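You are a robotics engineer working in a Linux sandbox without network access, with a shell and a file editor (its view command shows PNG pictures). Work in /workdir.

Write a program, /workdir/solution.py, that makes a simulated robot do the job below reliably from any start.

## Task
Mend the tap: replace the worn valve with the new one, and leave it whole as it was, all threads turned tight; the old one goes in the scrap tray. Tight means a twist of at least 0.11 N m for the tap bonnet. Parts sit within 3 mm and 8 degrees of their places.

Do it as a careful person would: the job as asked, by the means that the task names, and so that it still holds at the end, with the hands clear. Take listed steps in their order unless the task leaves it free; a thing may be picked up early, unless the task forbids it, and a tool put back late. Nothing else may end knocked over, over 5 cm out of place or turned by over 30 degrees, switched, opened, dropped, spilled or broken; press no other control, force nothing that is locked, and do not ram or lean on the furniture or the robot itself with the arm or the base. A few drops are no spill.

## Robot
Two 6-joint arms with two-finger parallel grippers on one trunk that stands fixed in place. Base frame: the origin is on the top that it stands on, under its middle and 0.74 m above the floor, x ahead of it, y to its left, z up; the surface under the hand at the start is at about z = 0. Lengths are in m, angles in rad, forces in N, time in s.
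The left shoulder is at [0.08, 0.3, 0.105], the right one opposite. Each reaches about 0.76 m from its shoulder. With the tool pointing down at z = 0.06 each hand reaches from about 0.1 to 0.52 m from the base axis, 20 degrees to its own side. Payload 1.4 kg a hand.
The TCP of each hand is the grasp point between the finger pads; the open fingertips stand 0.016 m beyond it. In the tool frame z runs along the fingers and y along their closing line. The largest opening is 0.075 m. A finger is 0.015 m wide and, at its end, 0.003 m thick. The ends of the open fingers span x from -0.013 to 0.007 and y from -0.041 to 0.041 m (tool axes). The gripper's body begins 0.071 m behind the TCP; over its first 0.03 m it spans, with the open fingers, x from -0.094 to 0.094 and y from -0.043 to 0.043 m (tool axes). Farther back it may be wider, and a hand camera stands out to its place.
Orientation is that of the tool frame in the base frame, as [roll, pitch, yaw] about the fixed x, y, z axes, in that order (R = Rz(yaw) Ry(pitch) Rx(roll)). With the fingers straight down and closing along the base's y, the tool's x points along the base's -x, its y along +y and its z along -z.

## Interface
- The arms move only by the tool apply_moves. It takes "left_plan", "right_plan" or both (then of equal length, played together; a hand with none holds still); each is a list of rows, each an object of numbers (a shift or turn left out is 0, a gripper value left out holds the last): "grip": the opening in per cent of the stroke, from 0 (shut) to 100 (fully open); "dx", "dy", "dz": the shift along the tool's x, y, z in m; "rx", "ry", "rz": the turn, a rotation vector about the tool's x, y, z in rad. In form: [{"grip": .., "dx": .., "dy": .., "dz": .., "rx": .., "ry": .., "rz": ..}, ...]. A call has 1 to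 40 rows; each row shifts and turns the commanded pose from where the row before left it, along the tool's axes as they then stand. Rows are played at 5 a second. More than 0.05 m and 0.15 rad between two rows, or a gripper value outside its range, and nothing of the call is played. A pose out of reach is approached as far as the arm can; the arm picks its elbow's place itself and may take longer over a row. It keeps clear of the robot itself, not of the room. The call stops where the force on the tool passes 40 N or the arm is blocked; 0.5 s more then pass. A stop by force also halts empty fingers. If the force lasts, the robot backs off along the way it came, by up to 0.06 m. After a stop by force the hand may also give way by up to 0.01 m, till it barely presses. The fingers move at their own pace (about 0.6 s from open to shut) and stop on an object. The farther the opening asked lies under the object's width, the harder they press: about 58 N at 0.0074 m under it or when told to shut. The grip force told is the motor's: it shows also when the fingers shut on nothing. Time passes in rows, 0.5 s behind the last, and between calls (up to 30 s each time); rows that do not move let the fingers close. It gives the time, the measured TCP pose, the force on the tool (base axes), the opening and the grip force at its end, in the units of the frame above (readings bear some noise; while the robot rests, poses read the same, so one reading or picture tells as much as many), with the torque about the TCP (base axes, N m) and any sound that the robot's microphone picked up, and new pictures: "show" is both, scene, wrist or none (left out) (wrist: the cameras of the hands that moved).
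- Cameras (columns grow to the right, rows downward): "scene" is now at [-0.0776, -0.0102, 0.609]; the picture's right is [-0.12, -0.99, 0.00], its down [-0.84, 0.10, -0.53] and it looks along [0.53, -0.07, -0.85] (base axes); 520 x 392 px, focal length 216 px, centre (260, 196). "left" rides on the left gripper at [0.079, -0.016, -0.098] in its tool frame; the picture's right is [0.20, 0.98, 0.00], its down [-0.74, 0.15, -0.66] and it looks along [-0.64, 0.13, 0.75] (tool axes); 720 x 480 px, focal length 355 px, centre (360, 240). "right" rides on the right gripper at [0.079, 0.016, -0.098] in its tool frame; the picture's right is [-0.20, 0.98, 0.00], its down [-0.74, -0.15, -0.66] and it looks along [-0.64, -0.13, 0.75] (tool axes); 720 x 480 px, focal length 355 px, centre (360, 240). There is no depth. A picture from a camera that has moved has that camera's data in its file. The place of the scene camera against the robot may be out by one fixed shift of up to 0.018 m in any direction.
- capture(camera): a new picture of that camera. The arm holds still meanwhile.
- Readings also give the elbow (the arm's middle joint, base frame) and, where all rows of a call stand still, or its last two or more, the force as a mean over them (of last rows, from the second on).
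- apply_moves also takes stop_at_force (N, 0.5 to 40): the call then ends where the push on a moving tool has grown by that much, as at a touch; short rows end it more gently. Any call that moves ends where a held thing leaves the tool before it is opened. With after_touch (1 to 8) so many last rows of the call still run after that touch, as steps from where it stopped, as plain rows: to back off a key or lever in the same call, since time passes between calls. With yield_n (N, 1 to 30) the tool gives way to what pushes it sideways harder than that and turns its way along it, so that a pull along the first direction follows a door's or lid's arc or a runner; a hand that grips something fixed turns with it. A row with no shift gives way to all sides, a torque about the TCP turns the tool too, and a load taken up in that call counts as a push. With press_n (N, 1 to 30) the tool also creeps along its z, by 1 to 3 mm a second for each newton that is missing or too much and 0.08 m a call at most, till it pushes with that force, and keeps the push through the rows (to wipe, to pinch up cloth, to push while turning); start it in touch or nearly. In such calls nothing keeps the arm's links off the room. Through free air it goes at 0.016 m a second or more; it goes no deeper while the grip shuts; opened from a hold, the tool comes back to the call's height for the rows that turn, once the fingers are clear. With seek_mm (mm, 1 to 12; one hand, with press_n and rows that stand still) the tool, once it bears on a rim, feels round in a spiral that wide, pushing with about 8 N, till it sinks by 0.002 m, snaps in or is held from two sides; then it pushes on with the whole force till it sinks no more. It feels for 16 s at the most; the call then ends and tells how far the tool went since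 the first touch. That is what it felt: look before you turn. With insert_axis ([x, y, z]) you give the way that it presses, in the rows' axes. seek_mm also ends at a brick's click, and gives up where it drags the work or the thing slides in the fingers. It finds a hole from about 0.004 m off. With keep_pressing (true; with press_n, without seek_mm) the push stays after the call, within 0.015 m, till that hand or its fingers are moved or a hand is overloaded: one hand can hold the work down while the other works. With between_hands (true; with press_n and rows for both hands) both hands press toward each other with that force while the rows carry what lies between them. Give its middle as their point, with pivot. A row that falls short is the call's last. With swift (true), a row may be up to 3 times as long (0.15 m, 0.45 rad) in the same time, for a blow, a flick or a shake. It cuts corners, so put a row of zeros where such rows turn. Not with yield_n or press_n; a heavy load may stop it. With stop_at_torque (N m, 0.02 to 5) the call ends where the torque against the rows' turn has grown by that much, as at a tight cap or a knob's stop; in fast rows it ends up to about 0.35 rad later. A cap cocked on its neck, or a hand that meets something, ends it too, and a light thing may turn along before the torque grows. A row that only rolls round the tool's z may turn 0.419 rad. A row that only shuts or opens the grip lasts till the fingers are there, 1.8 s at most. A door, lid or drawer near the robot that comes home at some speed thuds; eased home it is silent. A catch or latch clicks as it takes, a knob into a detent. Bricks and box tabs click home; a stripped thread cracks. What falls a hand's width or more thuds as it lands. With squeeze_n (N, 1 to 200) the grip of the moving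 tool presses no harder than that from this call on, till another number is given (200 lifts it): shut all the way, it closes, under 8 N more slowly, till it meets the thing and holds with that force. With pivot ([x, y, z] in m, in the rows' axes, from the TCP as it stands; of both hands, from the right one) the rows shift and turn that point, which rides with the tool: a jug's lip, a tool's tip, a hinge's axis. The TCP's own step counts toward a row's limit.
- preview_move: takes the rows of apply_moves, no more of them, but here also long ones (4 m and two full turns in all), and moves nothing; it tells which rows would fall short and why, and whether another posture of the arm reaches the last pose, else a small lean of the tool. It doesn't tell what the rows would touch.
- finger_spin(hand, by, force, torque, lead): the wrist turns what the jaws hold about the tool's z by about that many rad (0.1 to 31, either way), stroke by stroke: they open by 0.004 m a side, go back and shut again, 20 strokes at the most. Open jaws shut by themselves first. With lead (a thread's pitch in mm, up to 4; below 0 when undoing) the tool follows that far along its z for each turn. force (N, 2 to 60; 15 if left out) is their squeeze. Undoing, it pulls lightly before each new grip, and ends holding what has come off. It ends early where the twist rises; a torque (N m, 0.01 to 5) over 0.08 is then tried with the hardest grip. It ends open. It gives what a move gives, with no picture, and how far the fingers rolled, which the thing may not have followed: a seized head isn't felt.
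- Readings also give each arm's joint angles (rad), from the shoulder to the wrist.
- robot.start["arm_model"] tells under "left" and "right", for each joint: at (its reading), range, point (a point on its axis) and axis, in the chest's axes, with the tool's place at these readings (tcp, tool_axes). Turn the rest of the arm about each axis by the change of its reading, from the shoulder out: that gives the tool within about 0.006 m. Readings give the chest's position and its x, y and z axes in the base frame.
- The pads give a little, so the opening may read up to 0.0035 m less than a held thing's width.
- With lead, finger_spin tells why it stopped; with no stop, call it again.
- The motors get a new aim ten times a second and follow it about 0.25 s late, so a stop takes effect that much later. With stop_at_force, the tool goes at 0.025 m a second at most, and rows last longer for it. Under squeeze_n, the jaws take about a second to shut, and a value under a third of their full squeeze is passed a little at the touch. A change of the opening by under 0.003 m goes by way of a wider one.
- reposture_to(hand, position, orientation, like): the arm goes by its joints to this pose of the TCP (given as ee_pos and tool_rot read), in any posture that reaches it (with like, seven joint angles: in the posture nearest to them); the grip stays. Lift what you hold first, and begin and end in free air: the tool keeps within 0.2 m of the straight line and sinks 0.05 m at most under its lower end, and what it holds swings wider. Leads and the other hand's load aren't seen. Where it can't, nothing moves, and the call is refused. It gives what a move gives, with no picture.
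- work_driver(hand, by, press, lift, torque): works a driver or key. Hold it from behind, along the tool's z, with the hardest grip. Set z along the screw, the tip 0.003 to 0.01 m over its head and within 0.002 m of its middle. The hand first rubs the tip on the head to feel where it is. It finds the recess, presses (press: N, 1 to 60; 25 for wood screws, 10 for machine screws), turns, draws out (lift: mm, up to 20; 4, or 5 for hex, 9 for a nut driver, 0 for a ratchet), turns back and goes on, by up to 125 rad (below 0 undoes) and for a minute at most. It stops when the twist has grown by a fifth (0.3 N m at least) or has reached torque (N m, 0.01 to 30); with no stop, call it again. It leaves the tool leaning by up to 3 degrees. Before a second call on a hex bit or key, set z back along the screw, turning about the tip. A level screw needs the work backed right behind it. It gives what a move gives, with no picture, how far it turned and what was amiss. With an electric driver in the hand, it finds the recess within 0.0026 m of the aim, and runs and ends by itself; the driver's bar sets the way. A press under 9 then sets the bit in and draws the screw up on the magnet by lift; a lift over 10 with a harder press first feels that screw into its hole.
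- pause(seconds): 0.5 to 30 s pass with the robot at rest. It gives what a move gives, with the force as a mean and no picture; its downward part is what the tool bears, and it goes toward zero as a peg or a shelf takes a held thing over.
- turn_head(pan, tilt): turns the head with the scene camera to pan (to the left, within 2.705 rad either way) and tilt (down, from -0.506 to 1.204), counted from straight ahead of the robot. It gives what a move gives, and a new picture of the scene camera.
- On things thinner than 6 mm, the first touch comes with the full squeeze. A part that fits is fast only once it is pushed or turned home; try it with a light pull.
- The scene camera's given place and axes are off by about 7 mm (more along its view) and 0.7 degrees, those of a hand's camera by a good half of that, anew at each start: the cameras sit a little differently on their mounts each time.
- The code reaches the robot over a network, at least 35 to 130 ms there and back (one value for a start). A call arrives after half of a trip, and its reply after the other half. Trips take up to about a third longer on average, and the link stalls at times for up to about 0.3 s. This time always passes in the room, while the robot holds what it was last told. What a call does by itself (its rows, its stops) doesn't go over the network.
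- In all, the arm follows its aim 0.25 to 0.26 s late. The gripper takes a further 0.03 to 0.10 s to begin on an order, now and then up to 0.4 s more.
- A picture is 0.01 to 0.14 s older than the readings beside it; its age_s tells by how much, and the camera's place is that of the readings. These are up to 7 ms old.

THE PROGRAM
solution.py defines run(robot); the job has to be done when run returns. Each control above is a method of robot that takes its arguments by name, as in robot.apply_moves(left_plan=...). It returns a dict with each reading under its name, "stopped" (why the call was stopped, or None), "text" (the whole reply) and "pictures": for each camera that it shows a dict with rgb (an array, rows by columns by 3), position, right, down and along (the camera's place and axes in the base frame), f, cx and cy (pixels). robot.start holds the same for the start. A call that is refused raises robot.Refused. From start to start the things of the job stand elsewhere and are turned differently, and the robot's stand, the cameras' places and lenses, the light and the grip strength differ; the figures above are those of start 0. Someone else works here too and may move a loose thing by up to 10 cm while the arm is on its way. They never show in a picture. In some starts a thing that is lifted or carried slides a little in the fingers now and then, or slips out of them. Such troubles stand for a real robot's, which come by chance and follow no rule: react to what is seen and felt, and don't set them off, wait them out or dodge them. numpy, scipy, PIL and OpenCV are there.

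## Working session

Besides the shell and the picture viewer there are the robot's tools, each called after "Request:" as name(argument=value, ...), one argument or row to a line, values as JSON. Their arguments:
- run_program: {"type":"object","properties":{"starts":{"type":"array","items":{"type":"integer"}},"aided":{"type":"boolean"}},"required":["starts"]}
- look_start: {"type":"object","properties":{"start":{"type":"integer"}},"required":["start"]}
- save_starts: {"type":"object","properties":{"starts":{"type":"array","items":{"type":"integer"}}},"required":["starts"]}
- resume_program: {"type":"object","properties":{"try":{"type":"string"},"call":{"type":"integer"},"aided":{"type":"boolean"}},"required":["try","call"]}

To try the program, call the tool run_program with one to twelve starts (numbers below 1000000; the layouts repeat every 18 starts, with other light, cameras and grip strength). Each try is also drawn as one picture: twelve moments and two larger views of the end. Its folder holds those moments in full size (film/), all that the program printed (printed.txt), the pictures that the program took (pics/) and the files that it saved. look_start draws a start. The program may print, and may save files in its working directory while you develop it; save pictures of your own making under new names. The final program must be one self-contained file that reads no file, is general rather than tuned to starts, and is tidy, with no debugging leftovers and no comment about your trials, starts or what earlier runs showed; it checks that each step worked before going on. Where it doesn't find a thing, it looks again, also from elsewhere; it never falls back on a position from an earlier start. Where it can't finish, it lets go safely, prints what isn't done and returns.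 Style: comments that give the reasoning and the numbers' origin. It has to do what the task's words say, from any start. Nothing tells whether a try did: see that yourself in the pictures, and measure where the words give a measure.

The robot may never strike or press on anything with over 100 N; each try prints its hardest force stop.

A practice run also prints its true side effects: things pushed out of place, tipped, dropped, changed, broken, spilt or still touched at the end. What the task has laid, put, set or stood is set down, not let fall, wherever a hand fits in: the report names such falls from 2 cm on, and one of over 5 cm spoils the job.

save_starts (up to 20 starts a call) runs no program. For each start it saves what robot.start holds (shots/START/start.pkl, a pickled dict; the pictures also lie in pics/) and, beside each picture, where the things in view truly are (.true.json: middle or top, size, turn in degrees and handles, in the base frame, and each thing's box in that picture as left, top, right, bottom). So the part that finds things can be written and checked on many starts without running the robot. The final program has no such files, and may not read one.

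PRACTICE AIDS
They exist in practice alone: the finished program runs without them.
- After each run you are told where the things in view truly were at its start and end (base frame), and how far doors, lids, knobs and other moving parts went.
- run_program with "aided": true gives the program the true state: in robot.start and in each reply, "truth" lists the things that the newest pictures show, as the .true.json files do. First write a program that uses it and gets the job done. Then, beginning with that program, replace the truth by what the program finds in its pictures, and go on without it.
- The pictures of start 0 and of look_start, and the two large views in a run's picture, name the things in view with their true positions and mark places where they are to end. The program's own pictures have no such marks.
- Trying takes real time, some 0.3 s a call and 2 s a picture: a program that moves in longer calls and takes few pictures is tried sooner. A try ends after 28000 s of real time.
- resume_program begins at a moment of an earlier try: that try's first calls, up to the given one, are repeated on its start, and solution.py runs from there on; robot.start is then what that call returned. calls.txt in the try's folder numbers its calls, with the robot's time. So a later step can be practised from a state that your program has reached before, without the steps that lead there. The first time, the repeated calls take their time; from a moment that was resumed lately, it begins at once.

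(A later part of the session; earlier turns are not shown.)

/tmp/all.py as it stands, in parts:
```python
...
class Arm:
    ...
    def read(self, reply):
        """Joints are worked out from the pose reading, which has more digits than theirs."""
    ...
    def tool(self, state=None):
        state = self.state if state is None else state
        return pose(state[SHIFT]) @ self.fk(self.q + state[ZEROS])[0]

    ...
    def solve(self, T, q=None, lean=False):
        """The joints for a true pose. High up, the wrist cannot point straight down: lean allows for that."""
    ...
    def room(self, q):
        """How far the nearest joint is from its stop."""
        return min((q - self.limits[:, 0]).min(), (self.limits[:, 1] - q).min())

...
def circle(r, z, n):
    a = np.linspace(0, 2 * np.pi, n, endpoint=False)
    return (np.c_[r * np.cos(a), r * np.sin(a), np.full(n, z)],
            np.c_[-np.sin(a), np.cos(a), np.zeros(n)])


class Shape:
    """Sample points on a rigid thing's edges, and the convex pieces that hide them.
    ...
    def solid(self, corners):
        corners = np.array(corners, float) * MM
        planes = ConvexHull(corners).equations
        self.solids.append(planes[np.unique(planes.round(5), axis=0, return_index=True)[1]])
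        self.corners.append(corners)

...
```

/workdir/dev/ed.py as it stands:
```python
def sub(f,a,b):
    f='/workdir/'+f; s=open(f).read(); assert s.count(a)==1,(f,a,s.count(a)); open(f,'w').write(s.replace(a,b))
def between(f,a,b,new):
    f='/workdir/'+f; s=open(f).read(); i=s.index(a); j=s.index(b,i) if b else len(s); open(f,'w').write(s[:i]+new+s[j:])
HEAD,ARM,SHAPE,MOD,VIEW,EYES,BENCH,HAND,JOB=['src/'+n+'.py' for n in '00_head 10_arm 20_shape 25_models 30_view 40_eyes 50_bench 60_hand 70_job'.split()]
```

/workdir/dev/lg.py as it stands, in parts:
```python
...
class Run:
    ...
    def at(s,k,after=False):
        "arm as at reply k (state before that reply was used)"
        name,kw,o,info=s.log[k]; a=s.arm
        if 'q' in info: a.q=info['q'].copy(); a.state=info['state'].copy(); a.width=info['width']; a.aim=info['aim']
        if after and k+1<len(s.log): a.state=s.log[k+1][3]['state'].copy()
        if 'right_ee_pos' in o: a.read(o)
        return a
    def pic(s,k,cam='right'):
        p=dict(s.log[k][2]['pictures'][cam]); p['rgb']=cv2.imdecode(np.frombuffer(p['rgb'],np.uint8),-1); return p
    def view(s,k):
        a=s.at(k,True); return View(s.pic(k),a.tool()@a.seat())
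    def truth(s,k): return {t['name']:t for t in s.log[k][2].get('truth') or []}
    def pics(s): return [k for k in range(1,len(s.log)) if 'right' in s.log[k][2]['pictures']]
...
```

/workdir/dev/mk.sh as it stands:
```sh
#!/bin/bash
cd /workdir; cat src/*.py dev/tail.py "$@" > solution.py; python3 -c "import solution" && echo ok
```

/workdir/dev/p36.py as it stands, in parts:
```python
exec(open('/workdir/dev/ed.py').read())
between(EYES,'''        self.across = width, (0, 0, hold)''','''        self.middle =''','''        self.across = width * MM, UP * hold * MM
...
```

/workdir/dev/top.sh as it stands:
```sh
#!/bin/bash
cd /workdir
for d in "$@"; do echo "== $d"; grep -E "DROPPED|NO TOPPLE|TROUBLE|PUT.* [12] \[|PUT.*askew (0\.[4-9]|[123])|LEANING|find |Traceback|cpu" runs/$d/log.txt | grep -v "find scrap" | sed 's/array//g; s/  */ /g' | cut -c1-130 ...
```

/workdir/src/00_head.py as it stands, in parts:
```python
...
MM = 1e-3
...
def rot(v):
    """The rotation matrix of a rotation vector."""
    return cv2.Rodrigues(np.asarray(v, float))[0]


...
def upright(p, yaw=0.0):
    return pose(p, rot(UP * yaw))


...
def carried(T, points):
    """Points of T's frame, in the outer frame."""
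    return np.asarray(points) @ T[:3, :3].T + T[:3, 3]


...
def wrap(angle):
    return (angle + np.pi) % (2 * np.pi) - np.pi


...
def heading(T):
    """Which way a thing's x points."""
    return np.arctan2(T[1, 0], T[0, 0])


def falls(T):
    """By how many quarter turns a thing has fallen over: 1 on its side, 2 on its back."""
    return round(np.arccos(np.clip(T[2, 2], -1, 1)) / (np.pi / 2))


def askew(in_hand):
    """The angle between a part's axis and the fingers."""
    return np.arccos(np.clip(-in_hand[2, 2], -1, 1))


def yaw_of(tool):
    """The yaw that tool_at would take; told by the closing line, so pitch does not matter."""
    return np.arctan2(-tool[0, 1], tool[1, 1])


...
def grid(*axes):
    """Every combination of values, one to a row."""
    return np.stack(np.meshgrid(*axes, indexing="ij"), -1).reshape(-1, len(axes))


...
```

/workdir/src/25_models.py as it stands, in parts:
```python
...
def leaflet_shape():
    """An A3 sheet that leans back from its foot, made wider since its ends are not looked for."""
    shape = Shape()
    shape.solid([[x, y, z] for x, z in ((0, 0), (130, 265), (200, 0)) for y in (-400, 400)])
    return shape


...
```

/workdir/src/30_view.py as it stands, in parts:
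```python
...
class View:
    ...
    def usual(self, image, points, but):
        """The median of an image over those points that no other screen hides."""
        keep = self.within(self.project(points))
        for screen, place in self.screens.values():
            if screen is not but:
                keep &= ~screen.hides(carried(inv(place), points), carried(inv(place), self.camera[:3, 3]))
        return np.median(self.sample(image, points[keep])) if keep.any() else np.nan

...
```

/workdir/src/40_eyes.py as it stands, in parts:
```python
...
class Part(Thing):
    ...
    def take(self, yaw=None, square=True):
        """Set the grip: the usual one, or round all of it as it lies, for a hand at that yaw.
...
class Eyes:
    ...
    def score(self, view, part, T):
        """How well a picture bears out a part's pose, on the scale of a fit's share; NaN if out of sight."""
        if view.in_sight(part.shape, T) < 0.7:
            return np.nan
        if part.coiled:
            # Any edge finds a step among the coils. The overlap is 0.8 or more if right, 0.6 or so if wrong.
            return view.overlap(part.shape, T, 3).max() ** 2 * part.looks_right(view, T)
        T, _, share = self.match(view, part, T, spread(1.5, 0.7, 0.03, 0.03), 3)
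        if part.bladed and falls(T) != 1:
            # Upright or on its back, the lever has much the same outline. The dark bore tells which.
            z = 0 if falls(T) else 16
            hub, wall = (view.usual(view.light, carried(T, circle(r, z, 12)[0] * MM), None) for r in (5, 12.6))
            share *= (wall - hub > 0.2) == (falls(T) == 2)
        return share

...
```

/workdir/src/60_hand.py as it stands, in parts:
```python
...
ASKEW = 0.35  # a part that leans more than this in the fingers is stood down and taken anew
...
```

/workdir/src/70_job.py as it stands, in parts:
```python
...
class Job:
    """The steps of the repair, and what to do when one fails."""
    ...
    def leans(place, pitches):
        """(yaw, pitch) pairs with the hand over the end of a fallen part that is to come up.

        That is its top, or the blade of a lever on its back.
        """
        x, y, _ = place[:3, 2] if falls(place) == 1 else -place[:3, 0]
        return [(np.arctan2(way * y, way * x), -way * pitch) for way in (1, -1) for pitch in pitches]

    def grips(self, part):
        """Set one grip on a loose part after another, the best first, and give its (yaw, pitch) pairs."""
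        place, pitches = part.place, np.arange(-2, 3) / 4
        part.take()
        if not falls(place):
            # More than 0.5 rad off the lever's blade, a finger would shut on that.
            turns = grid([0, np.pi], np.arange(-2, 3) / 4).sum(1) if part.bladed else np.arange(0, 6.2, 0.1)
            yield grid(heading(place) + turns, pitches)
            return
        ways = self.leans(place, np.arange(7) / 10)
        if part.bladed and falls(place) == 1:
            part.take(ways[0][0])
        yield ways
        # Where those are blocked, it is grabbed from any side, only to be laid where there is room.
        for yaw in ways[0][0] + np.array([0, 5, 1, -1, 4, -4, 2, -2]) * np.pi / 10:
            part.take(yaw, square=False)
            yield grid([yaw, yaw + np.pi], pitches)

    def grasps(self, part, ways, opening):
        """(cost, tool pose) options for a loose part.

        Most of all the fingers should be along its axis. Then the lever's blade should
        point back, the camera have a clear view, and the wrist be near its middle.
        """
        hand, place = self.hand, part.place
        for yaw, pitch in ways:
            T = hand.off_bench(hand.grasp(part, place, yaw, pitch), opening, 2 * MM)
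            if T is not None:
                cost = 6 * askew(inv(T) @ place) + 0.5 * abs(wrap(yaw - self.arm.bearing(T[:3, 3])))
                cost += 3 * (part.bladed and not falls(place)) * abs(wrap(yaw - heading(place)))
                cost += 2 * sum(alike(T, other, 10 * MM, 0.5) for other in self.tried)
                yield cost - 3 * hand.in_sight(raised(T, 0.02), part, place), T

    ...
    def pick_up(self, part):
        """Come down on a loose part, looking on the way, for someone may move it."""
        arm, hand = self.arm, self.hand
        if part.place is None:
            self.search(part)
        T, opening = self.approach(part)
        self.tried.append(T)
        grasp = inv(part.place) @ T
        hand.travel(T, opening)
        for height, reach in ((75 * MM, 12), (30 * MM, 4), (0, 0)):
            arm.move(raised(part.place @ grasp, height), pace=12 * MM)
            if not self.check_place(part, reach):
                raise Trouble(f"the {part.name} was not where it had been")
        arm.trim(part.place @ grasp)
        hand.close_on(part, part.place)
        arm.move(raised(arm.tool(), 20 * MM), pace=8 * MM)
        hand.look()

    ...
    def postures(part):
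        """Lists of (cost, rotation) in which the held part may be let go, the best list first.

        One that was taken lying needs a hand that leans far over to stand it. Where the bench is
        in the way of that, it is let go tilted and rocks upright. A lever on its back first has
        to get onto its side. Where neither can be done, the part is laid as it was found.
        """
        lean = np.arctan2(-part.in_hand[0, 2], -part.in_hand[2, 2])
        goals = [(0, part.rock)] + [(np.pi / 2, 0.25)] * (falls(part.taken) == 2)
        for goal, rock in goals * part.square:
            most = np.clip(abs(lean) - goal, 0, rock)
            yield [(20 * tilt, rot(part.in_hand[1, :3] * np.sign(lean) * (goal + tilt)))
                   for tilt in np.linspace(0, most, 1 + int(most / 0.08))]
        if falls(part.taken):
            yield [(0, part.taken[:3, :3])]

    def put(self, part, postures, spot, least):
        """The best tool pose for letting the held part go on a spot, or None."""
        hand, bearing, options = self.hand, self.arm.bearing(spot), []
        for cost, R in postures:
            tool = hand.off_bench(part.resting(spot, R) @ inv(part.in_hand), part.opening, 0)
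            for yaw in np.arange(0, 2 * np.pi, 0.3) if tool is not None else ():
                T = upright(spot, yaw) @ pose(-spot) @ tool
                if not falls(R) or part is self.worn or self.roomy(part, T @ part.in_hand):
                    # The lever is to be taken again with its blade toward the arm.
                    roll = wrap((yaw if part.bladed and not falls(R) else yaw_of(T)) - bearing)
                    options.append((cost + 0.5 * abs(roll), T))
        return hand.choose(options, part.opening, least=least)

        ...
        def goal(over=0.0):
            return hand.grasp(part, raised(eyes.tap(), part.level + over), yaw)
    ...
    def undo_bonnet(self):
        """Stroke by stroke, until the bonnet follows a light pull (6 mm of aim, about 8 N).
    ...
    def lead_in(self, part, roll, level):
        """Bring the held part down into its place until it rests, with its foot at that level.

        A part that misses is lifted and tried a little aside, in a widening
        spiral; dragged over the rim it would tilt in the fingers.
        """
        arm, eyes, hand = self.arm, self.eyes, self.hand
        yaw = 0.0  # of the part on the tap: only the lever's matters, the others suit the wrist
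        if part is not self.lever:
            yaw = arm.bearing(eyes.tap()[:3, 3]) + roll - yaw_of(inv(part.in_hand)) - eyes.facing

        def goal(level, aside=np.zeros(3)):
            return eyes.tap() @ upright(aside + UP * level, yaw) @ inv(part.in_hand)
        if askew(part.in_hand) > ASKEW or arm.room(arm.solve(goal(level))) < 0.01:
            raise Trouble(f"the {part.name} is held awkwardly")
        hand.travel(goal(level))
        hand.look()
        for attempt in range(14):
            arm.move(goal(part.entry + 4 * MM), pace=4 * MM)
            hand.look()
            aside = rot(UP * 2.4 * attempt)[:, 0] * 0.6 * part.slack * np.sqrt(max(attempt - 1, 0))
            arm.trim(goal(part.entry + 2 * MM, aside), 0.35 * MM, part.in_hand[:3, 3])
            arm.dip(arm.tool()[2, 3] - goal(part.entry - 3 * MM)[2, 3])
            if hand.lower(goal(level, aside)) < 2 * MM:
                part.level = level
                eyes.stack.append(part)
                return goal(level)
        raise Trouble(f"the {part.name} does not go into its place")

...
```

View /tmp/l.png

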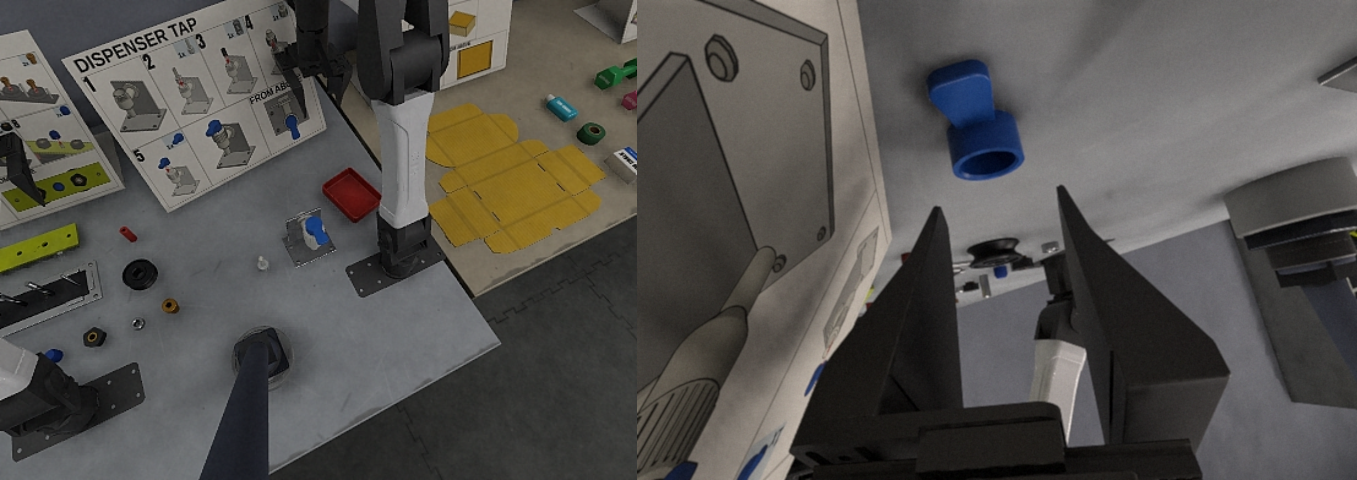

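```bash
cd /workdir; cp -r src old/src_032; cat > dev/p37.py <<'E'
exec(open('/workdir/dev/ed.py').read())
sub(MOD,'''    """An A3 sheet that leans back from its foot, made wider since its ends are not looked for."""
    shape = Shape()
    shape.solid([[x, y, z] for x, z in ((0, 0), (130, 265), (200, 0)) for y in (-400, 400)])''',
'''    """An A3 sheet that leans back from its foot.

    It is made wider, since its ends are not looked for, and set 25 mm nearer,
    since the head's camera may be 18 mm out and the arm some more.
    """
    shape = Shape()
    shape.solid([[x - 25, y, z] for x, z in ((0, 0), (130, 265), (200, 0)) for y in (-400, 400)])''')
sub(JOB,'''        That is its top, or the blade of a lever on its back.
        """
        x, y, _ = place[:3, 2] if falls(place) == 1 else -place[:3, 0]''',
'''        That is its top, or the hub of a lever on its back.
        """
        x, y, _ = place[:3, 2] if falls(place) == 1 else place[:3, 0]''')
between(JOB,'        if not falls(place):\n            # More than','    def grasps(','''        if falls(place):
            ways = self.leans(place, np.arange(7) / 10)
            if part.bladed and falls(place) == 1:
                part.take(ways[0][0])
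        else:
            # More than 0.5 rad off the lever's blade, a finger would shut on that.
            turns = grid([0, np.pi], [0, -0.25, 0.25, -0.5, 0.5]).sum(1) if part.bladed else np.arange(63) / 10
            ways = grid(heading(place) + turns, pitches)
        yield ways
        # Where those are blocked, it is grabbed from any side, only to be laid where there is room.
        if falls(place) or part.bladed:
            for yaw in ways[0][0] + np.array([0, 5, 1, -1, 4, -4, 2, -2, 3, -3]) * np.pi / 10:
                part.take(yaw, square=False)
                yield grid([yaw, yaw + np.pi], pitches)

''')
between(JOB,'        One that was taken lying needs','    def put(','''        One that was taken lying needs a hand that leans far over to stand it. Where the bench is
        in the way of that, it is let go tilted and rocks upright. Failing that, it is laid as found.
        """
        if part.square:
            lean = np.arctan2(-part.in_hand[0, 2], -part.in_hand[2, 2])
            # A lever from its back is stood on its blade's tip. Up to 1.78 rad it topples onto its foot.
            most = min(abs(lean), 1.7 if falls(part.taken) == 2 else part.rock)
            yield [(20 * tilt, rot(part.in_hand[1, :3] * np.sign(lean) * tilt))
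                   for tilt in np.linspace(0, most, 1 + int(most / 0.08))]
        if falls(part.taken) or not part.square:
            yield [(0, part.taken[:3, :3])]

''')
sub(JOB,'''                    roll = wrap((yaw if part.bladed and not falls(R) else yaw_of(T)) - bearing)
                    options.append((cost + 0.5 * abs(roll), T))''','''                    way = heading(T @ part.in_hand) if part.bladed and not falls(R) else yaw_of(T)
                    options.append((cost + 0.5 * abs(wrap(way - bearing)), T))''')
sub(JOB,'''        if askew(part.in_hand) > ASKEW or arm.room(arm.solve(goal(level))) < 0.01:''','''        if not part.square or askew(part.in_hand) > ASKEW or arm.room(arm.solve(goal(level))) < 0.01:''')
sub(EYES,'''            hub, wall = (view.usual(view.light, carried(T, circle(r, z, 12)[0] * MM), None) for r in (5, 12.6))
''','''            rings = (carried(T, circle(r, z, 12)[0] * MM) for r in (5, 12.6))
            hub, wall = (view.usual(view.light, ring, None) for ring in rings)
''')
E
cat dev/ed.py; python3 dev/p37.py; sed -n '/def grips/,/def grasps/p' src/70_job.py; awk 'length>110{print FILENAME": "FNR}' src/*.py
```

```text
def sub(f,a,b):
    f='/workdir/'+f; s=open(f).read(); assert s.count(a)==1,(f,a,s.count(a)); open(f,'w').write(s.replace(a,b))
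def between(f,a,b,new):
    f='/workdir/'+f; s=open(f).read(); i=s.index(a); j=s.index(b,i) if b else len(s); open(f,'w').write(s[:i]+new+s[j:])
HEAD,ARM,SHAPE,MOD,VIEW,EYES,BENCH,HAND,JOB=['src/'+n+'.py' for n in '00_head 10_arm 20_shape 25_models 30_view 40_eyes 50_bench 60_hand 70_job'.split()]
    def grips(self, part):
        """Set one grip on a loose part after another, the best first, and give its (yaw, pitch) pairs."""
        place, pitches = part.place, np.arange(-2, 3) / 4
        part.take()
        if falls(place):
            ways = self.leans(place, np.arange(7) / 10)
            if part.bladed and falls(place) == 1:
                part.take(ways[0][0])
        else:
            # More than 0.5 rad off the lever's blade, a finger would shut on that.
            turns = grid([0, np.pi], [0, -0.25, 0.25, -0.5, 0.5]).sum(1) if part.bladed else np.arange(63) / 10
            ways = grid(heading(place) + turns, pitches)
        yield ways
        # Where those are blocked, it is grabbed from any side, only to be laid where there is room.
        if falls(place) or part.bladed:
            for yaw in ways[0][0] + np.array([0, 5, 1, -1, 4, -4, 2, -2, 3, -3]) * np.pi / 10:
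                part.take(yaw, square=False)
                yield grid([yaw, yaw + np.pi], pitches)

    def grasps(self, part, ways, opening):
src/70_job.py: 137
```

```bash
cd /workdir; cat > dev/p38.py <<'E'
exec(open('/workdir/dev/ed.py').read())
sub(JOB,'''            turns = grid([0, np.pi], [0, -0.25, 0.25, -0.5, 0.5]).sum(1) if part.bladed else np.arange(63) / 10
            ways = grid(heading(place) + turns, pitches)''','''            turns = grid([0, np.pi], [0, -0.25, 0.25, -0.5, 0.5]).sum(1)
            ways = grid(heading(place) + (turns if part.bladed else np.arange(63) / 10), pitches)''')
sub(JOB,'''        arm, hand = self.arm, self.hand
        if part is self.bonnet:
            self.undo_bonnet()''','''        arm, hand = self.arm, self.hand
        part.take()
        if part is self.bonnet:
            self.undo_bonnet()''')
E
python3 dev/p38.py
cat > dev/x_only.py <<'E'

# only the lever is taken off, toppled and put back
_WHICH=lambda rng: ['lever']
_rem,_ins=Job.remove,Job.install
def remove(j,p):
    if p is j.lever: _rem(j,p)
def install(j,p):
    if p is j.lever: _ins(j,p)
Job.remove,Job.install=remove,install
E
dev/mk.sh dev/x_top.py dev/x_only.py
```

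```text
ok
```

Request:
run_program(
  starts=[2,13,4,9,7,11],
  aided=true,
)

```text
start 2: the program ran to its end; ended at 704 s after 665 calls; force stops 0; side effects: none; picture: runs/033_start2/film.png
truly, at the start (base frame, m): new valve middle [0.163, -0.059, 0.024], turned -69.0 degrees; tap bonnet middle [0.146, -0.16, 0.104], turned -90.0 degrees; tap lever middle [0.133, -0.16, 0.12], turned -90.0 degrees; tap scrap top [0.235, -0.293, 0.004], turned -76.0 degrees; cover plate middle [0.386, 0.36, 0.015], turned -90.0 degrees; pulley frame middle [0.276, 0.36, 0.038], turned -90.0 degrees; pulley leaflet middle [0.565, 0.36, 0.133], turned -90.0 degrees; cable guard middle [0.336, 0.16, 0.02], turned -90.0 degrees; scrap tray middle [0.235, -0.293, 0.013], turned -76.0 degrees; tap leaflet middle [0.497, -0.109, 0.133], turned -80.0 degrees; pulley wheel middle [0.246, 0.16, 0.01], turned -90.0 degrees; rubber bumper middle [0.161, 0.325, 0.009], turned -90.0 degrees; star knob middle [0.161, 0.255, 0.009], turned -90.0 degrees; short spacer middle [0.156, 0.185, 0.005], turned -90.0 degrees; yellow mailer left lid wing middle [0.264, -0.533, 0.002], turned to 0.0 degrees (shut 90.0, open 0.0); brass bush middle [0.156, 0.12, 0.014], turned -90.0 degrees
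truly, at the end (base frame, m): new valve middle [0.163, -0.058, 0.024], turned -51.0 degrees; tap bonnet middle [0.146, -0.16, 0.104], turned -90.0 degrees; tap lever middle [0.253, 0.034, 0.009], turned 60.0 degrees; tap scrap top [0.235, -0.293, 0.004], turned -76.0 degrees; cover plate middle [0.386, 0.36, 0.015], turned -90.0 degrees; pulley frame middle [0.276, 0.36, 0.038], turned -90.0 degrees; pulley leaflet middle [0.565, 0.36, 0.133], turned -90.0 degrees; cable guard middle [0.336, 0.16, 0.02], turned -90.0 degrees; pulley wheel middle [0.246, 0.16, 0.01], turned -90.0 degrees; tap leaflet middle [0.497, -0.109, 0.133], turned -80.0 degrees; rubber bumper middle [0.161, 0.325, 0.009], turned -90.0 degrees; star knob middle [0.161, 0.255, 0.009], turned -90.0 degrees; scrap tray middle [0.235, -0.293, 0.013], turned -76.0 degrees; short spacer middle [0.156, 0.185, 0.005], turned -90.0 degrees; brass bush middle [0.156, 0.12, 0.014], turned -90.0 degrees; yellow mailer left inner wall middle [0.091, -0.453, 0.002], turned to 0.0 degrees (shut 90.0, open 0.0)
truly, parts that move: yellow mailer left lid wing turns from 90 (shut) to 0 (open) degrees: 0 at the start, 0 to 0 on the way, 0 at the end; yellow mailer left inner wall turns from 90 (shut) to 0 (open) degrees: 0 at the start, 0 to 0 on the way, 0 at the end; yellow mailer left wall top turns from 90 (shut) to 0 (open) degrees: 0 at the start, 0 to 0 on the way, 0 at the end; yellow mailer left back ear turns from 90 (shut) to 0 (open) degrees: 0 at the start, 0 to 0 on the way, 0 at the end; yellow mailer left outer wall turns from 90 (shut) to 0 (open) degrees: -0 at the start, -0 to -0 on the way, -0 at the end
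Trying again, since the lever has left the fingers.
Trying again, since the lever is out of reach.
Trying again, since the lever is out of reach.
Trying again, since the lever is out of reach.
Trying again, since the lever is out of reach.
Trying again, since the lever is out of reach.
Trying again, since the lever is out of reach.
Trying again, since the lever is out of reach.
Trying again, since the lever is out of reach.
Trying again, since the lever was not where it had been.
Trying again, since the lever is held awkwardly.
Trying again, since the lever is held awkwardly.
Stopped, since the lever is held awkwardly. Not done: install the lever

start 13: the program ran to its end; ended at 239 s after 189 calls; force stops 0; side effects: none; picture: runs/033_start13/film.png
truly, at the start (base frame, m): new valve middle [0.223, -0.051, 0.024], turned -83.0 degrees; tap bonnet middle [0.246, -0.16, 0.104], turned -90.0 degrees; tap lever middle [0.233, -0.16, 0.12], turned -90.0 degrees; tap scrap top [0.336, -0.28, 0.004], turned -81.0 degrees; pulley frame middle [0.376, 0.36, 0.038], turned -90.0 degrees; scrap tray middle [0.336, -0.28, 0.013], turned -81.0 degrees; cover plate middle [0.486, 0.36, 0.015], turned -90.0 degrees; cable guard middle [0.436, 0.16, 0.02], turned -90.0 degrees; rubber bumper middle [0.261, 0.325, 0.009], turned -90.0 degrees; star knob middle [0.261, 0.255, 0.009], turned -90.0 degrees; pulley wheel middle [0.346, 0.16, 0.01], turned -90.0 degrees; long spacer middle [0.261, 0.395, 0.02], turned -90.0 degrees; short spacer middle [0.256, 0.185, 0.005], turned -90.0 degrees; tap leaflet middle [0.583, -0.143, 0.133], turned -92.0 degrees; brass bush middle [0.256, 0.12, 0.014], turned -90.0 degrees; yellow mailer left lid wing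 middle [0.364, -0.533, 0.002], turned to 0.0 degrees (shut 90.0, open 0.0)
truly, at the end (base frame, m): new valve middle [0.223, -0.051, 0.024], turned -84.0 degrees; tap bonnet middle [0.246, -0.16, 0.104], turned -90.0 degrees; tap lever middle [0.233, -0.16, 0.12], turned -89.0 degrees; tap scrap top [0.336, -0.28, 0.004], turned -81.0 degrees; pulley frame middle [0.376, 0.36, 0.038], turned -90.0 degrees; cover plate middle [0.486, 0.36, 0.015], turned -90.0 degrees; cable guard middle [0.436, 0.16, 0.02], turned -90.0 degrees; rubber bumper middle [0.261, 0.325, 0.009], turned -90.0 degrees; star knob middle [0.261, 0.255, 0.009], turned -90.0 degrees; pulley wheel middle [0.346, 0.16, 0.01], turned -90.0 degrees; long spacer middle [0.261, 0.395, 0.02], turned -90.0 degrees; short spacer middle [0.256, 0.185, 0.005], turned -90.0 degrees; brass bush middle [0.256, 0.12, 0.014], turned -90.0 degrees; scrap tray middle [0.336, -0.28, 0.013], turned -81.0 degrees; pulley leaflet middle [0.665, 0.36, 0.133], turned -90.0 degrees; pulley wheel middle [0.346, 0.56, 0.01], turned -90.0 degrees
truly, parts that move: yellow mailer left lid wing turns from 90 (shut) to 0 (open) degrees: 0 at the start, 0 to 0 on the way, 0 at the end; yellow mailer left inner wall turns from 90 (shut) to 0 (open) degrees: 0 at the start, 0 to 0 on the way, 0 at the end
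Trying again, since the lever has left the fingers.
Trying again, since the lever is held awkwardly.
Trying again, since the lever is held awkwardly.
The tap is mended.

start 4: the program ran to its end; ended at 179 s after 107 calls; force stops 0; side effects: none; picture: runs/033_start4/film.png
truly, at the start (base frame, m): new valve middle [0.329, 0.025, 0.024], turned 118.0 degrees; tap bonnet middle [0.196, -0.16, 0.104], turned -90.0 degrees; tap lever middle [0.183, -0.16, 0.12], turned -90.0 degrees; tap scrap top [0.297, -0.262, 0.004], turned 146.0 degrees; cover plate middle [0.436, 0.36, 0.015], turned -90.0 degrees; pulley frame middle [0.326, 0.36, 0.038], turned -90.0 degrees; scrap tray middle [0.297, -0.262, 0.013], turned 146.0 degrees; cable guard middle [0.386, 0.16, 0.02], turned -90.0 degrees; pulley wheel middle [0.296, 0.16, 0.01], turned -90.0 degrees; rubber bumper middle [0.211, 0.325, 0.009], turned -90.0 degrees; star knob middle [0.211, 0.255, 0.009], turned -90.0 degrees; pulley leaflet middle [0.615, 0.36, 0.133], turned -90.0 degrees; tap leaflet middle [0.557, -0.125, 0.133], turned -110.0 degrees; short spacer middle [0.206, 0.185, 0.005], turned -90.0 degrees; brass bush middle [0.206, 0.12, 0.014], turned -90.0 degrees; pulley wheel middle [0.296, 0.56, 0.01], turned -90.0 degrees
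truly, at the end (base frame, m): new valve middle [0.329, 0.025, 0.024], turned 118.0 degrees; tap bonnet middle [0.196, -0.16, 0.104], turned -90.0 degrees; tap lever middle [0.183, -0.16, 0.12], turned -90.0 degrees; tap scrap top [0.297, -0.262, 0.004], turned 146.0 degrees; cover plate middle [0.436, 0.36, 0.015], turned -90.0 degrees; pulley frame middle [0.326, 0.36, 0.038], turned -90.0 degrees; cable guard middle [0.386, 0.16, 0.02], turned -90.0 degrees; pulley wheel middle [0.296, 0.16, 0.01], turned -90.0 degrees; rubber bumper middle [0.211, 0.325, 0.009], turned -90.0 degrees; star knob middle [0.211, 0.255, 0.009], turned -90.0 degrees; pulley leaflet middle [0.615, 0.36, 0.133], turned -90.0 degrees; long spacer middle [0.211, 0.395, 0.02], turned -90.0 degrees; short spacer middle [0.206, 0.185, 0.005], turned -90.0 degrees; scrap tray middle [0.297, -0.262, 0.013], turned 146.0 degrees; brass bush middle [0.206, 0.12, 0.014], turned -90.0 degrees; pulley wheel middle [0.296, 0.56, 0.01], turned -90.0 degrees
truly, parts that move: yellow mailer left lid wing turns from 90 (shut) to 0 (open) degrees: 0 at the start, 0 to 0 on the way, 0 at the end; yellow mailer left inner wall turns from 90 (shut) to 0 (open) degrees: 0 at the start, 0 to 0 on the way, 0 at the end
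Trying again, since the lever has left the fingers.
Trying again, since the lever is held awkwardly.
The tap is mended.

start 9: the program ran to its end; ended at 239 s after 201 calls; force stops 0; side effects: none; picture: runs/033_start9/film.png
truly, at the start (base frame, m): new valve middle [0.176, -0.127, 0.024], turned -11.0 degrees; tap bonnet middle [0.246, -0.16, 0.104], turned -90.0 degrees; tap lever middle [0.233, -0.16, 0.12], turned -90.0 degrees; tap scrap top [0.276, -0.302, 0.004], turned 131.0 degrees; pulley frame middle [0.376, 0.36, 0.038], turned -90.0 degrees; cover plate middle [0.486, 0.36, 0.015], turned -90.0 degrees; cable guard middle [0.436, 0.16, 0.02], turned -90.0 degrees; scrap tray middle [0.276, -0.302, 0.013], turned 131.0 degrees; rubber bumper middle [0.261, 0.325, 0.009], turned -90.0 degrees; star knob middle [0.261, 0.255, 0.009], turned -90.0 degrees; pulley wheel middle [0.346, 0.16, 0.01], turned -90.0 degrees; long spacer middle [0.261, 0.395, 0.02], turned -90.0 degrees; short spacer middle [0.256, 0.185, 0.005], turned -90.0 degrees; brass bush middle [0.256, 0.12, 0.014], turned -90.0 degrees; tap leaflet middle [0.596, -0.121, 0.133], turned -70.0 degrees; pulley leaflet middle [0.665, 0.36, 0.133], turned -90.0 degrees
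truly, at the end (base frame, m): new valve middle [0.176, -0.127, 0.024], turned -11.0 degrees; tap bonnet middle [0.246, -0.16, 0.104], turned -90.0 degrees; tap lever middle [0.233, -0.16, 0.12], turned -90.0 degrees; tap scrap top [0.276, -0.302, 0.004], turned 131.0 degrees; pulley frame middle [0.376, 0.36, 0.038], turned -90.0 degrees; cover plate middle [0.486, 0.36, 0.015], turned -90.0 degrees; cable guard middle [0.436, 0.16, 0.02], turned -90.0 degrees; rubber bumper middle [0.261, 0.325, 0.009], turned -90.0 degrees; star knob middle [0.261, 0.255, 0.009], turned -90.0 degrees; pulley wheel middle [0.346, 0.16, 0.01], turned -90.0 degrees; long spacer middle [0.261, 0.395, 0.02], turned -90.0 degrees; short spacer middle [0.256, 0.185, 0.005], turned -90.0 degrees; brass bush middle [0.256, 0.12, 0.014], turned -90.0 degrees; scrap tray middle [0.276, -0.302, 0.013], turned 131.0 degrees; pulley leaflet middle [0.665, 0.36, 0.133], turned -90.0 degrees; pulley wheel middle [0.346, 0.56, 0.01], turned -90.0 degrees
truly, parts that move: yellow mailer left inner wall turns from 90 (shut) to 0 (open) degrees: 0 at the start, 0 to 0 on the way, 0 at the end
Trying again, since the lever has left the fingers.
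Trying again, since the lever is held awkwardly.
Trying again, since the lever is held awkwardly.
The tap is mended.

start 7: the program ran to its end; ended at 282 s after 461 calls; force stops 0; side effects: none; picture: runs/033_start7/film.png
truly, at the start (base frame, m): new valve middle [0.139, -0.251, 0.024], turned -161.0 degrees; tap bonnet middle [0.246, -0.16, 0.104], turned -90.0 degrees; tap lever middle [0.233, -0.16, 0.12], turned -90.0 degrees; tap scrap top [0.23, 0.004, 0.004], turned 74.0 degrees; pulley frame middle [0.376, 0.36, 0.038], turned -90.0 degrees; cover plate middle [0.486, 0.36, 0.015], turned -90.0 degrees; cable guard middle [0.436, 0.16, 0.02], turned -90.0 degrees; rubber bumper middle [0.261, 0.325, 0.009], turned -90.0 degrees; star knob middle [0.261, 0.255, 0.009], turned -90.0 degrees; pulley wheel middle [0.346, 0.16, 0.01], turned -90.0 degrees; long spacer middle [0.261, 0.395, 0.02], turned -90.0 degrees; short spacer middle [0.256, 0.185, 0.005], turned -90.0 degrees; brass bush middle [0.256, 0.12, 0.014], turned -90.0 degrees; tap leaflet middle [0.578, -0.114, 0.133], turned -107.0 degrees; yellow mailer left lid wing middle [0.364, -0.533, 0.002], turned to 0.0 degrees (shut 90.0, open 0.0); pulley leaflet middle [0.665, 0.36, 0.133], turned -90.0 degrees
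truly, at the end (base frame, m): new valve middle [0.137, -0.25, 0.024], turned -163.0 degrees; tap bonnet middle [0.246, -0.16, 0.104], turned -90.0 degrees; tap lever middle [0.233, -0.16, 0.12], turned -90.0 degrees; tap scrap top [0.23, 0.004, 0.004], turned 74.0 degrees; pulley frame middle [0.376, 0.36, 0.038], turned -90.0 degrees; cover plate middle [0.486, 0.36, 0.015], turned -90.0 degrees; cable guard middle [0.436, 0.16, 0.02], turned -90.0 degrees; rubber bumper middle [0.261, 0.325, 0.009], turned -90.0 degrees; star knob middle [0.261, 0.255, 0.009], turned -90.0 degrees; pulley wheel middle [0.346, 0.16, 0.01], turned -90.0 degrees; long spacer middle [0.261, 0.395, 0.02], turned -90.0 degrees; short spacer middle [0.256, 0.185, 0.005], turned -90.0 degrees; brass bush middle [0.256, 0.12, 0.014], turned -90.0 degrees; scrap tray middle [0.23, 0.004, 0.013], turned 74.0 degrees; pulley leaflet middle [0.665, 0.36, 0.133], turned -90.0 degrees; pulley wheel middle [0.346, 0.56, 0.01], turned -90.0 degrees
truly, parts that move: yellow mailer left lid wing turns from 90 (shut) to 0 (open) degrees: 0 at the start, 0 to 0 on the way, 0 at the end; yellow mailer left inner wall turns from 90 (shut) to 0 (open) degrees: 0 at the start, 0 to 0 on the way, 0 at the end; yellow mailer left wall top turns from 90 (shut) to 0 (open) degrees: 0 at the start, 0 to 0 on the way, 0 at the end; yellow mailer left outer wall turns from 90 (shut) to 0 (open) degrees: -0 at the start, -0 to -0 on the way, -0 at the end; yellow mailer left back ear turns from 90 (shut) to 0 (open) degrees: 0 at the start, 0 to 0 on the way, 0 at the end
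Trying again, since the lever has left the fingers.
Trying again, since the lever is held awkwardly.
Trying again, since the lever is held awkwardly.
The tap is mended.

start 11: the program ran to its end; ended at 190 s after 127 calls; force stops 0; side effects: none; picture: runs/033_start11/film.png
truly, at the start (base frame, m): new valve middle [0.158, -0.116, 0.024], turned -93.0 degrees; tap bonnet middle [0.196, -0.21, 0.104], turned -90.0 degrees; tap lever middle [0.183, -0.21, 0.12], turned -90.0 degrees; tap scrap top [0.226, -0.356, 0.004], turned 85.0 degrees; cover plate middle [0.436, 0.31, 0.015], turned -90.0 degrees; pulley frame middle [0.326, 0.31, 0.038], turned -90.0 degrees; scrap tray middle [0.226, -0.356, 0.013], turned 85.0 degrees; tap leaflet middle [0.444, -0.166, 0.133], turned -85.0 degrees; cable guard middle [0.386, 0.11, 0.02], turned -90.0 degrees; pulley leaflet middle [0.615, 0.31, 0.133], turned -90.0 degrees; long spacer middle [0.211, 0.345, 0.02], turned -90.0 degrees; rubber bumper middle [0.211, 0.275, 0.009], turned -90.0 degrees; star knob middle [0.211, 0.205, 0.009], turned -90.0 degrees; pulley wheel middle [0.296, 0.11, 0.01], turned -90.0 degrees; short spacer middle [0.206, 0.135, 0.005], turned -90.0 degrees; yellow mailer left inner wall middle [0.141, -0.503, 0.002], turned to 0.0 degrees (shut 90.0, open 0.0)
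truly, at the end (base frame, m): new valve middle [0.158, -0.116, 0.024], turned -93.0 degrees; tap bonnet middle [0.196, -0.21, 0.104], turned -90.0 degrees; tap lever middle [0.183, -0.21, 0.12], turned -89.0 degrees; tap scrap top [0.226, -0.356, 0.004], turned 85.0 degrees; cover plate middle [0.436, 0.31, 0.015], turned -90.0 degrees; pulley frame middle [0.326, 0.31, 0.038], turned -90.0 degrees; cable guard middle [0.386, 0.11, 0.02], turned -90.0 degrees; pulley leaflet middle [0.615, 0.31, 0.133], turned -90.0 degrees; long spacer middle [0.211, 0.345, 0.02], turned -90.0 degrees; rubber bumper middle [0.211, 0.275, 0.009], turned -90.0 degrees; star knob middle [0.211, 0.205, 0.009], turned -90.0 degrees; pulley wheel middle [0.296, 0.11, 0.01], turned -90.0 degrees; scrap tray middle [0.226, -0.356, 0.013], turned 85.0 degrees; short spacer middle [0.206, 0.135, 0.005], turned -90.0 degrees; tap leaflet middle [0.444, -0.166, 0.133], turned -85.0 degrees; brass bush middle [0.206, 0.07, 0.014], turned -90.0 degrees
truly, parts that move: yellow mailer left inner wall turns from 90 (shut) to 0 (open) degrees: 0 at the start, 0 to 0 on the way, 0 at the end
Trying again, since the lever has left the fingers.
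Trying again, since the lever is held awkwardly.
Trying again, since the lever is held awkwardly.
The tap is mended.
```

```bash
cd /workdir; dev/top.sh 033_start2 033_start13 033_start4 033_start9 033_start7 033_start11 | grep -v "find new\|awkwardly\|left the fingers"
```

```text
== 033_start2
[30] DROPPED lever [239.2 -99.9 67.4] 1.15
[63] find lever (([ 163. , -141.9, 16.4]), 2, ([ -0.1, -0.5, -10. ]))
[84] find lever (([ 162.6, -141.3, 16.4]), 2, ([ -0.1, -0.5, -10. ]))
[84] TROUBLE the lever is out of reach
[106] find lever (([ 163.1, -141.7, 16.4]), 2, ([ -0.1, -0.5, -10. ]))
[106] TROUBLE the lever is out of reach
[128] find lever (([ 163.6, -141.6, 16.2]), 2, ([ 0. , -0.5, -10. ]))
[128] TROUBLE the lever is out of reach
[150] find lever (([ 163.7, -141.1, 16.3]), 2, ([ -0. , -0.5, -10. ]))
[150] TROUBLE the lever is out of reach
[172] find lever (([ 163.3, -141.4, 16.5]), 2, ([ -0. , -0.4, -10. ]))
[172] TROUBLE the lever is out of reach
[194] find lever (([ 163.6, -141.3, 16.4]), 2, ([ -0.1, -0.5, -10. ]))
[194] TROUBLE the lever is out of reach
[216] find lever (([ 163.9, -141. , 16.4]), 2, ([ -0.1, -0.4, -10. ]))
[216] TROUBLE the lever is out of reach
[238] find lever (([ 177.1, -114.1, 14.3]), 1, ([-9.8, 2. , -0.1]))
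[238] TROUBLE the lever is out of reach
[268] find lever (([ 158. , -113.5, 14.3]), 1, ([ 9.9, -1. , 0.6]))
[268] TROUBLE the lever was not where it had been
[281] LEANING lever ANY 0.0178 askew 1.51 lean 0.45 roll 0.47
[315] PUT lever 1 [ 360. -200. 0.] askew 1.49 lean 0.46 roll -1.84
[329] find lever (([ 357.1, -174.8, 15.6]), 2, ([ 0.2, 0.2, -10. ]))
[340] LEANING lever square 0.0282 askew 2.72 lean 0.42 roll -1.98
[345] PUT lever 2 [350. -60. 0.] askew 2.69 lean 0.45 roll -0.57
[360] find lever (([350.6, -59.8, 15.7]), 2, ([ 0.2, 0. , -10. ]))
[370] LEANING lever square 0.0279 askew 2.55 lean 0.60 roll -0.67
[647] PUT lever 0 [290. 0. 0.] askew 2.53 lean 0.83 roll 1.48
[663] find lever (([240.5, 40.1, -0.6]), 0, ([-0. , -0.1, 10. ]))
[665] cpu 226 pics 152
== 033_start13
[30] DROPPED lever [319.2 -80.3 79.9] 1.17
[47] find lever (([261.1, -96.9, 16.1]), 2, ([ 0.1, 0.2, -10. ]))
[57] LEANING lever square 0.0281 askew 3.05 lean 0.11 roll 1.41
[74] PUT lever 2 [200. 40. 0.] askew 3.05 lean 0.11 roll 0.13
[88] find lever (([202.9, 41.7, 16.6]), 2, ([ -0. , 0.2, -10. ]))
[112] LEANING lever square 0.0278 askew 2.55 lean 0.59 roll 0.06
[143] PUT lever 0 [200. 40. 0.] askew 2.54 lean 0.92 roll -1.60
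[157] find lever (([263.9, 25.3, 0.1]), 0, ([ 0. , -0.1, 10. ]))
[189] cpu 69 pics 40
== 033_start4
[31] DROPPED lever [179.5 -71.3 108.1] 1.49
[46] find lever (([182.6, 34.3, 14.2]), 1, ([-9.9, -0.9, -0.5]))
[62] LEANING lever square 0.0536 askew 1.12 lean 0.44 roll -1.14
[65] PUT lever 0 [ 400. -140. 0.] askew 1.12 lean 0.72 roll 1.91
[80] find lever (([ 397.1, -140. , -0.8]), 0, ([-0., 0., 10.]))
[107] cpu 44 pics 31
== 033_start9
[31] DROPPED lever [299. -60.4 103.1] 1.48
[46] find lever (([302.6, -73. , 16. ]), 2, ([ -0.3, 0.4, -10. ]))
[59] LEANING lever square 0.028 askew 3.09 lean 0.04 roll 0.96
[77] PUT lever 2 [240. 30. 0.] askew 3.11 lean 0.03 roll 0.06
[93] find lever (([239.6, 31.7, 17.4]), 2, ([ -0.2, -0. , -10. ]))
[117] LEANING lever square 0.0278 askew 2.53 lean 0.61 roll -0.06
[151] PUT lever 0 [240. 30. 0.] askew 2.51 lean 0.89 roll -1.73
[165] find lever (([292.7, -1.6, -1. ]), 0, ([-0., -0., 10.]))
[201] cpu 65 pics 41
== 033_start7
[31] DROPPED lever [ 239.1 -260.1 83.7] 1.20
[48] find lever (([ 156.7, -273.9, 16.9]), 2, ([ 0.1, 0.1, -10. ]))
[63] LEANING lever ANY 0.0537 askew 2.90 lean 0.25 roll -1.08
[144] PUT lever 2 [ 320. -330. 0.] askew 2.90 lean 0.24 roll -1.83
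[158] find lever (([ 319.7, -329.4, 16.5]), 2, ([ -0.1, -0.1, -10. ]))
[171] LEANING lever square 0.0279 askew 2.52 lean 0.60 roll -0.38
[408] PUT lever 0 [ 320. -330. 0.] askew 2.51 lean 0.89 roll -1.71
[422] find lever (([ 300.1, -383.5, -0.6]), 0, ([-0., 0., 10.]))
[461] cpu 77 pics 40
== 033_start11
[31] DROPPED lever [ 280.3 -141.1 95.3] 1.25
[46] find lever (([255.2, -83. , -0.4]), 0, ([ 0., -0., 10.]))
[127] cpu 36 pics 37
```

```bash
cd /workdir; cat > /tmp/a.py <<'E'
exec(open('/workdir/dev/lg.py').read())
r=Run('033_start2')
last={}
for k in range(30,len(r.log)):
  for n in('tap lever','new valve'):
    t=r.truth(k).get(n)
    if t:
        c=np.array([*t['centre'],t['yaw']/5000])
        if k<275 and (n not in last or np.linalg.norm(c-last[n])>0.002):
            a=r.at(k); print(k,n,c[:3]*1000,t['yaw'],t['tilt'],r.log[k][3]['stack'][2:],a.tool()[:3,3]*1000); last[n]=c
ks=[k for k in r.pics() if 216<k<=238]; print(ks)
ims=[r.pic(k)['rgb'] for k in (ks[0],ks[1],ks[4],ks[-1])]
cv2.imwrite('/tmp/l.png',np.vstack([np.hstack(ims[:2]),np.hstack(ims[2:])])[...,::-1])
E
python3 /tmp/a.py | head -20
```

```text
30 tap lever [ 166. -127.   13.] -9.0 180 ['remove', 'remove', 'park', '_set_down', '_topple', 'grip', 'play'] [240.5 -99.7  66.1]
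30 new valve [163. -59.  24.] -69.0 0 ['remove', 'remove', 'park', '_set_down', '_topple', 'grip', 'play'] [240.5 -99.7  66.1]
246 new valve [159. -68.  25.] -65.0 22 ['install', 'install', 'pick_up', 'move', 'follow', 'play'] [ 158.9 -122.9   47.4]
249 new valve [163. -58.  24.] -51.0 0 ['install', 'install', 'pick_up', 'check_place', 'search', 'find', 'views', 'travel', 'follow', 'play'] [ 108.5 -178.7  159.5]
[218, 220, 222, 224, 226, 228, 230, 232, 234, 236, 238]
```

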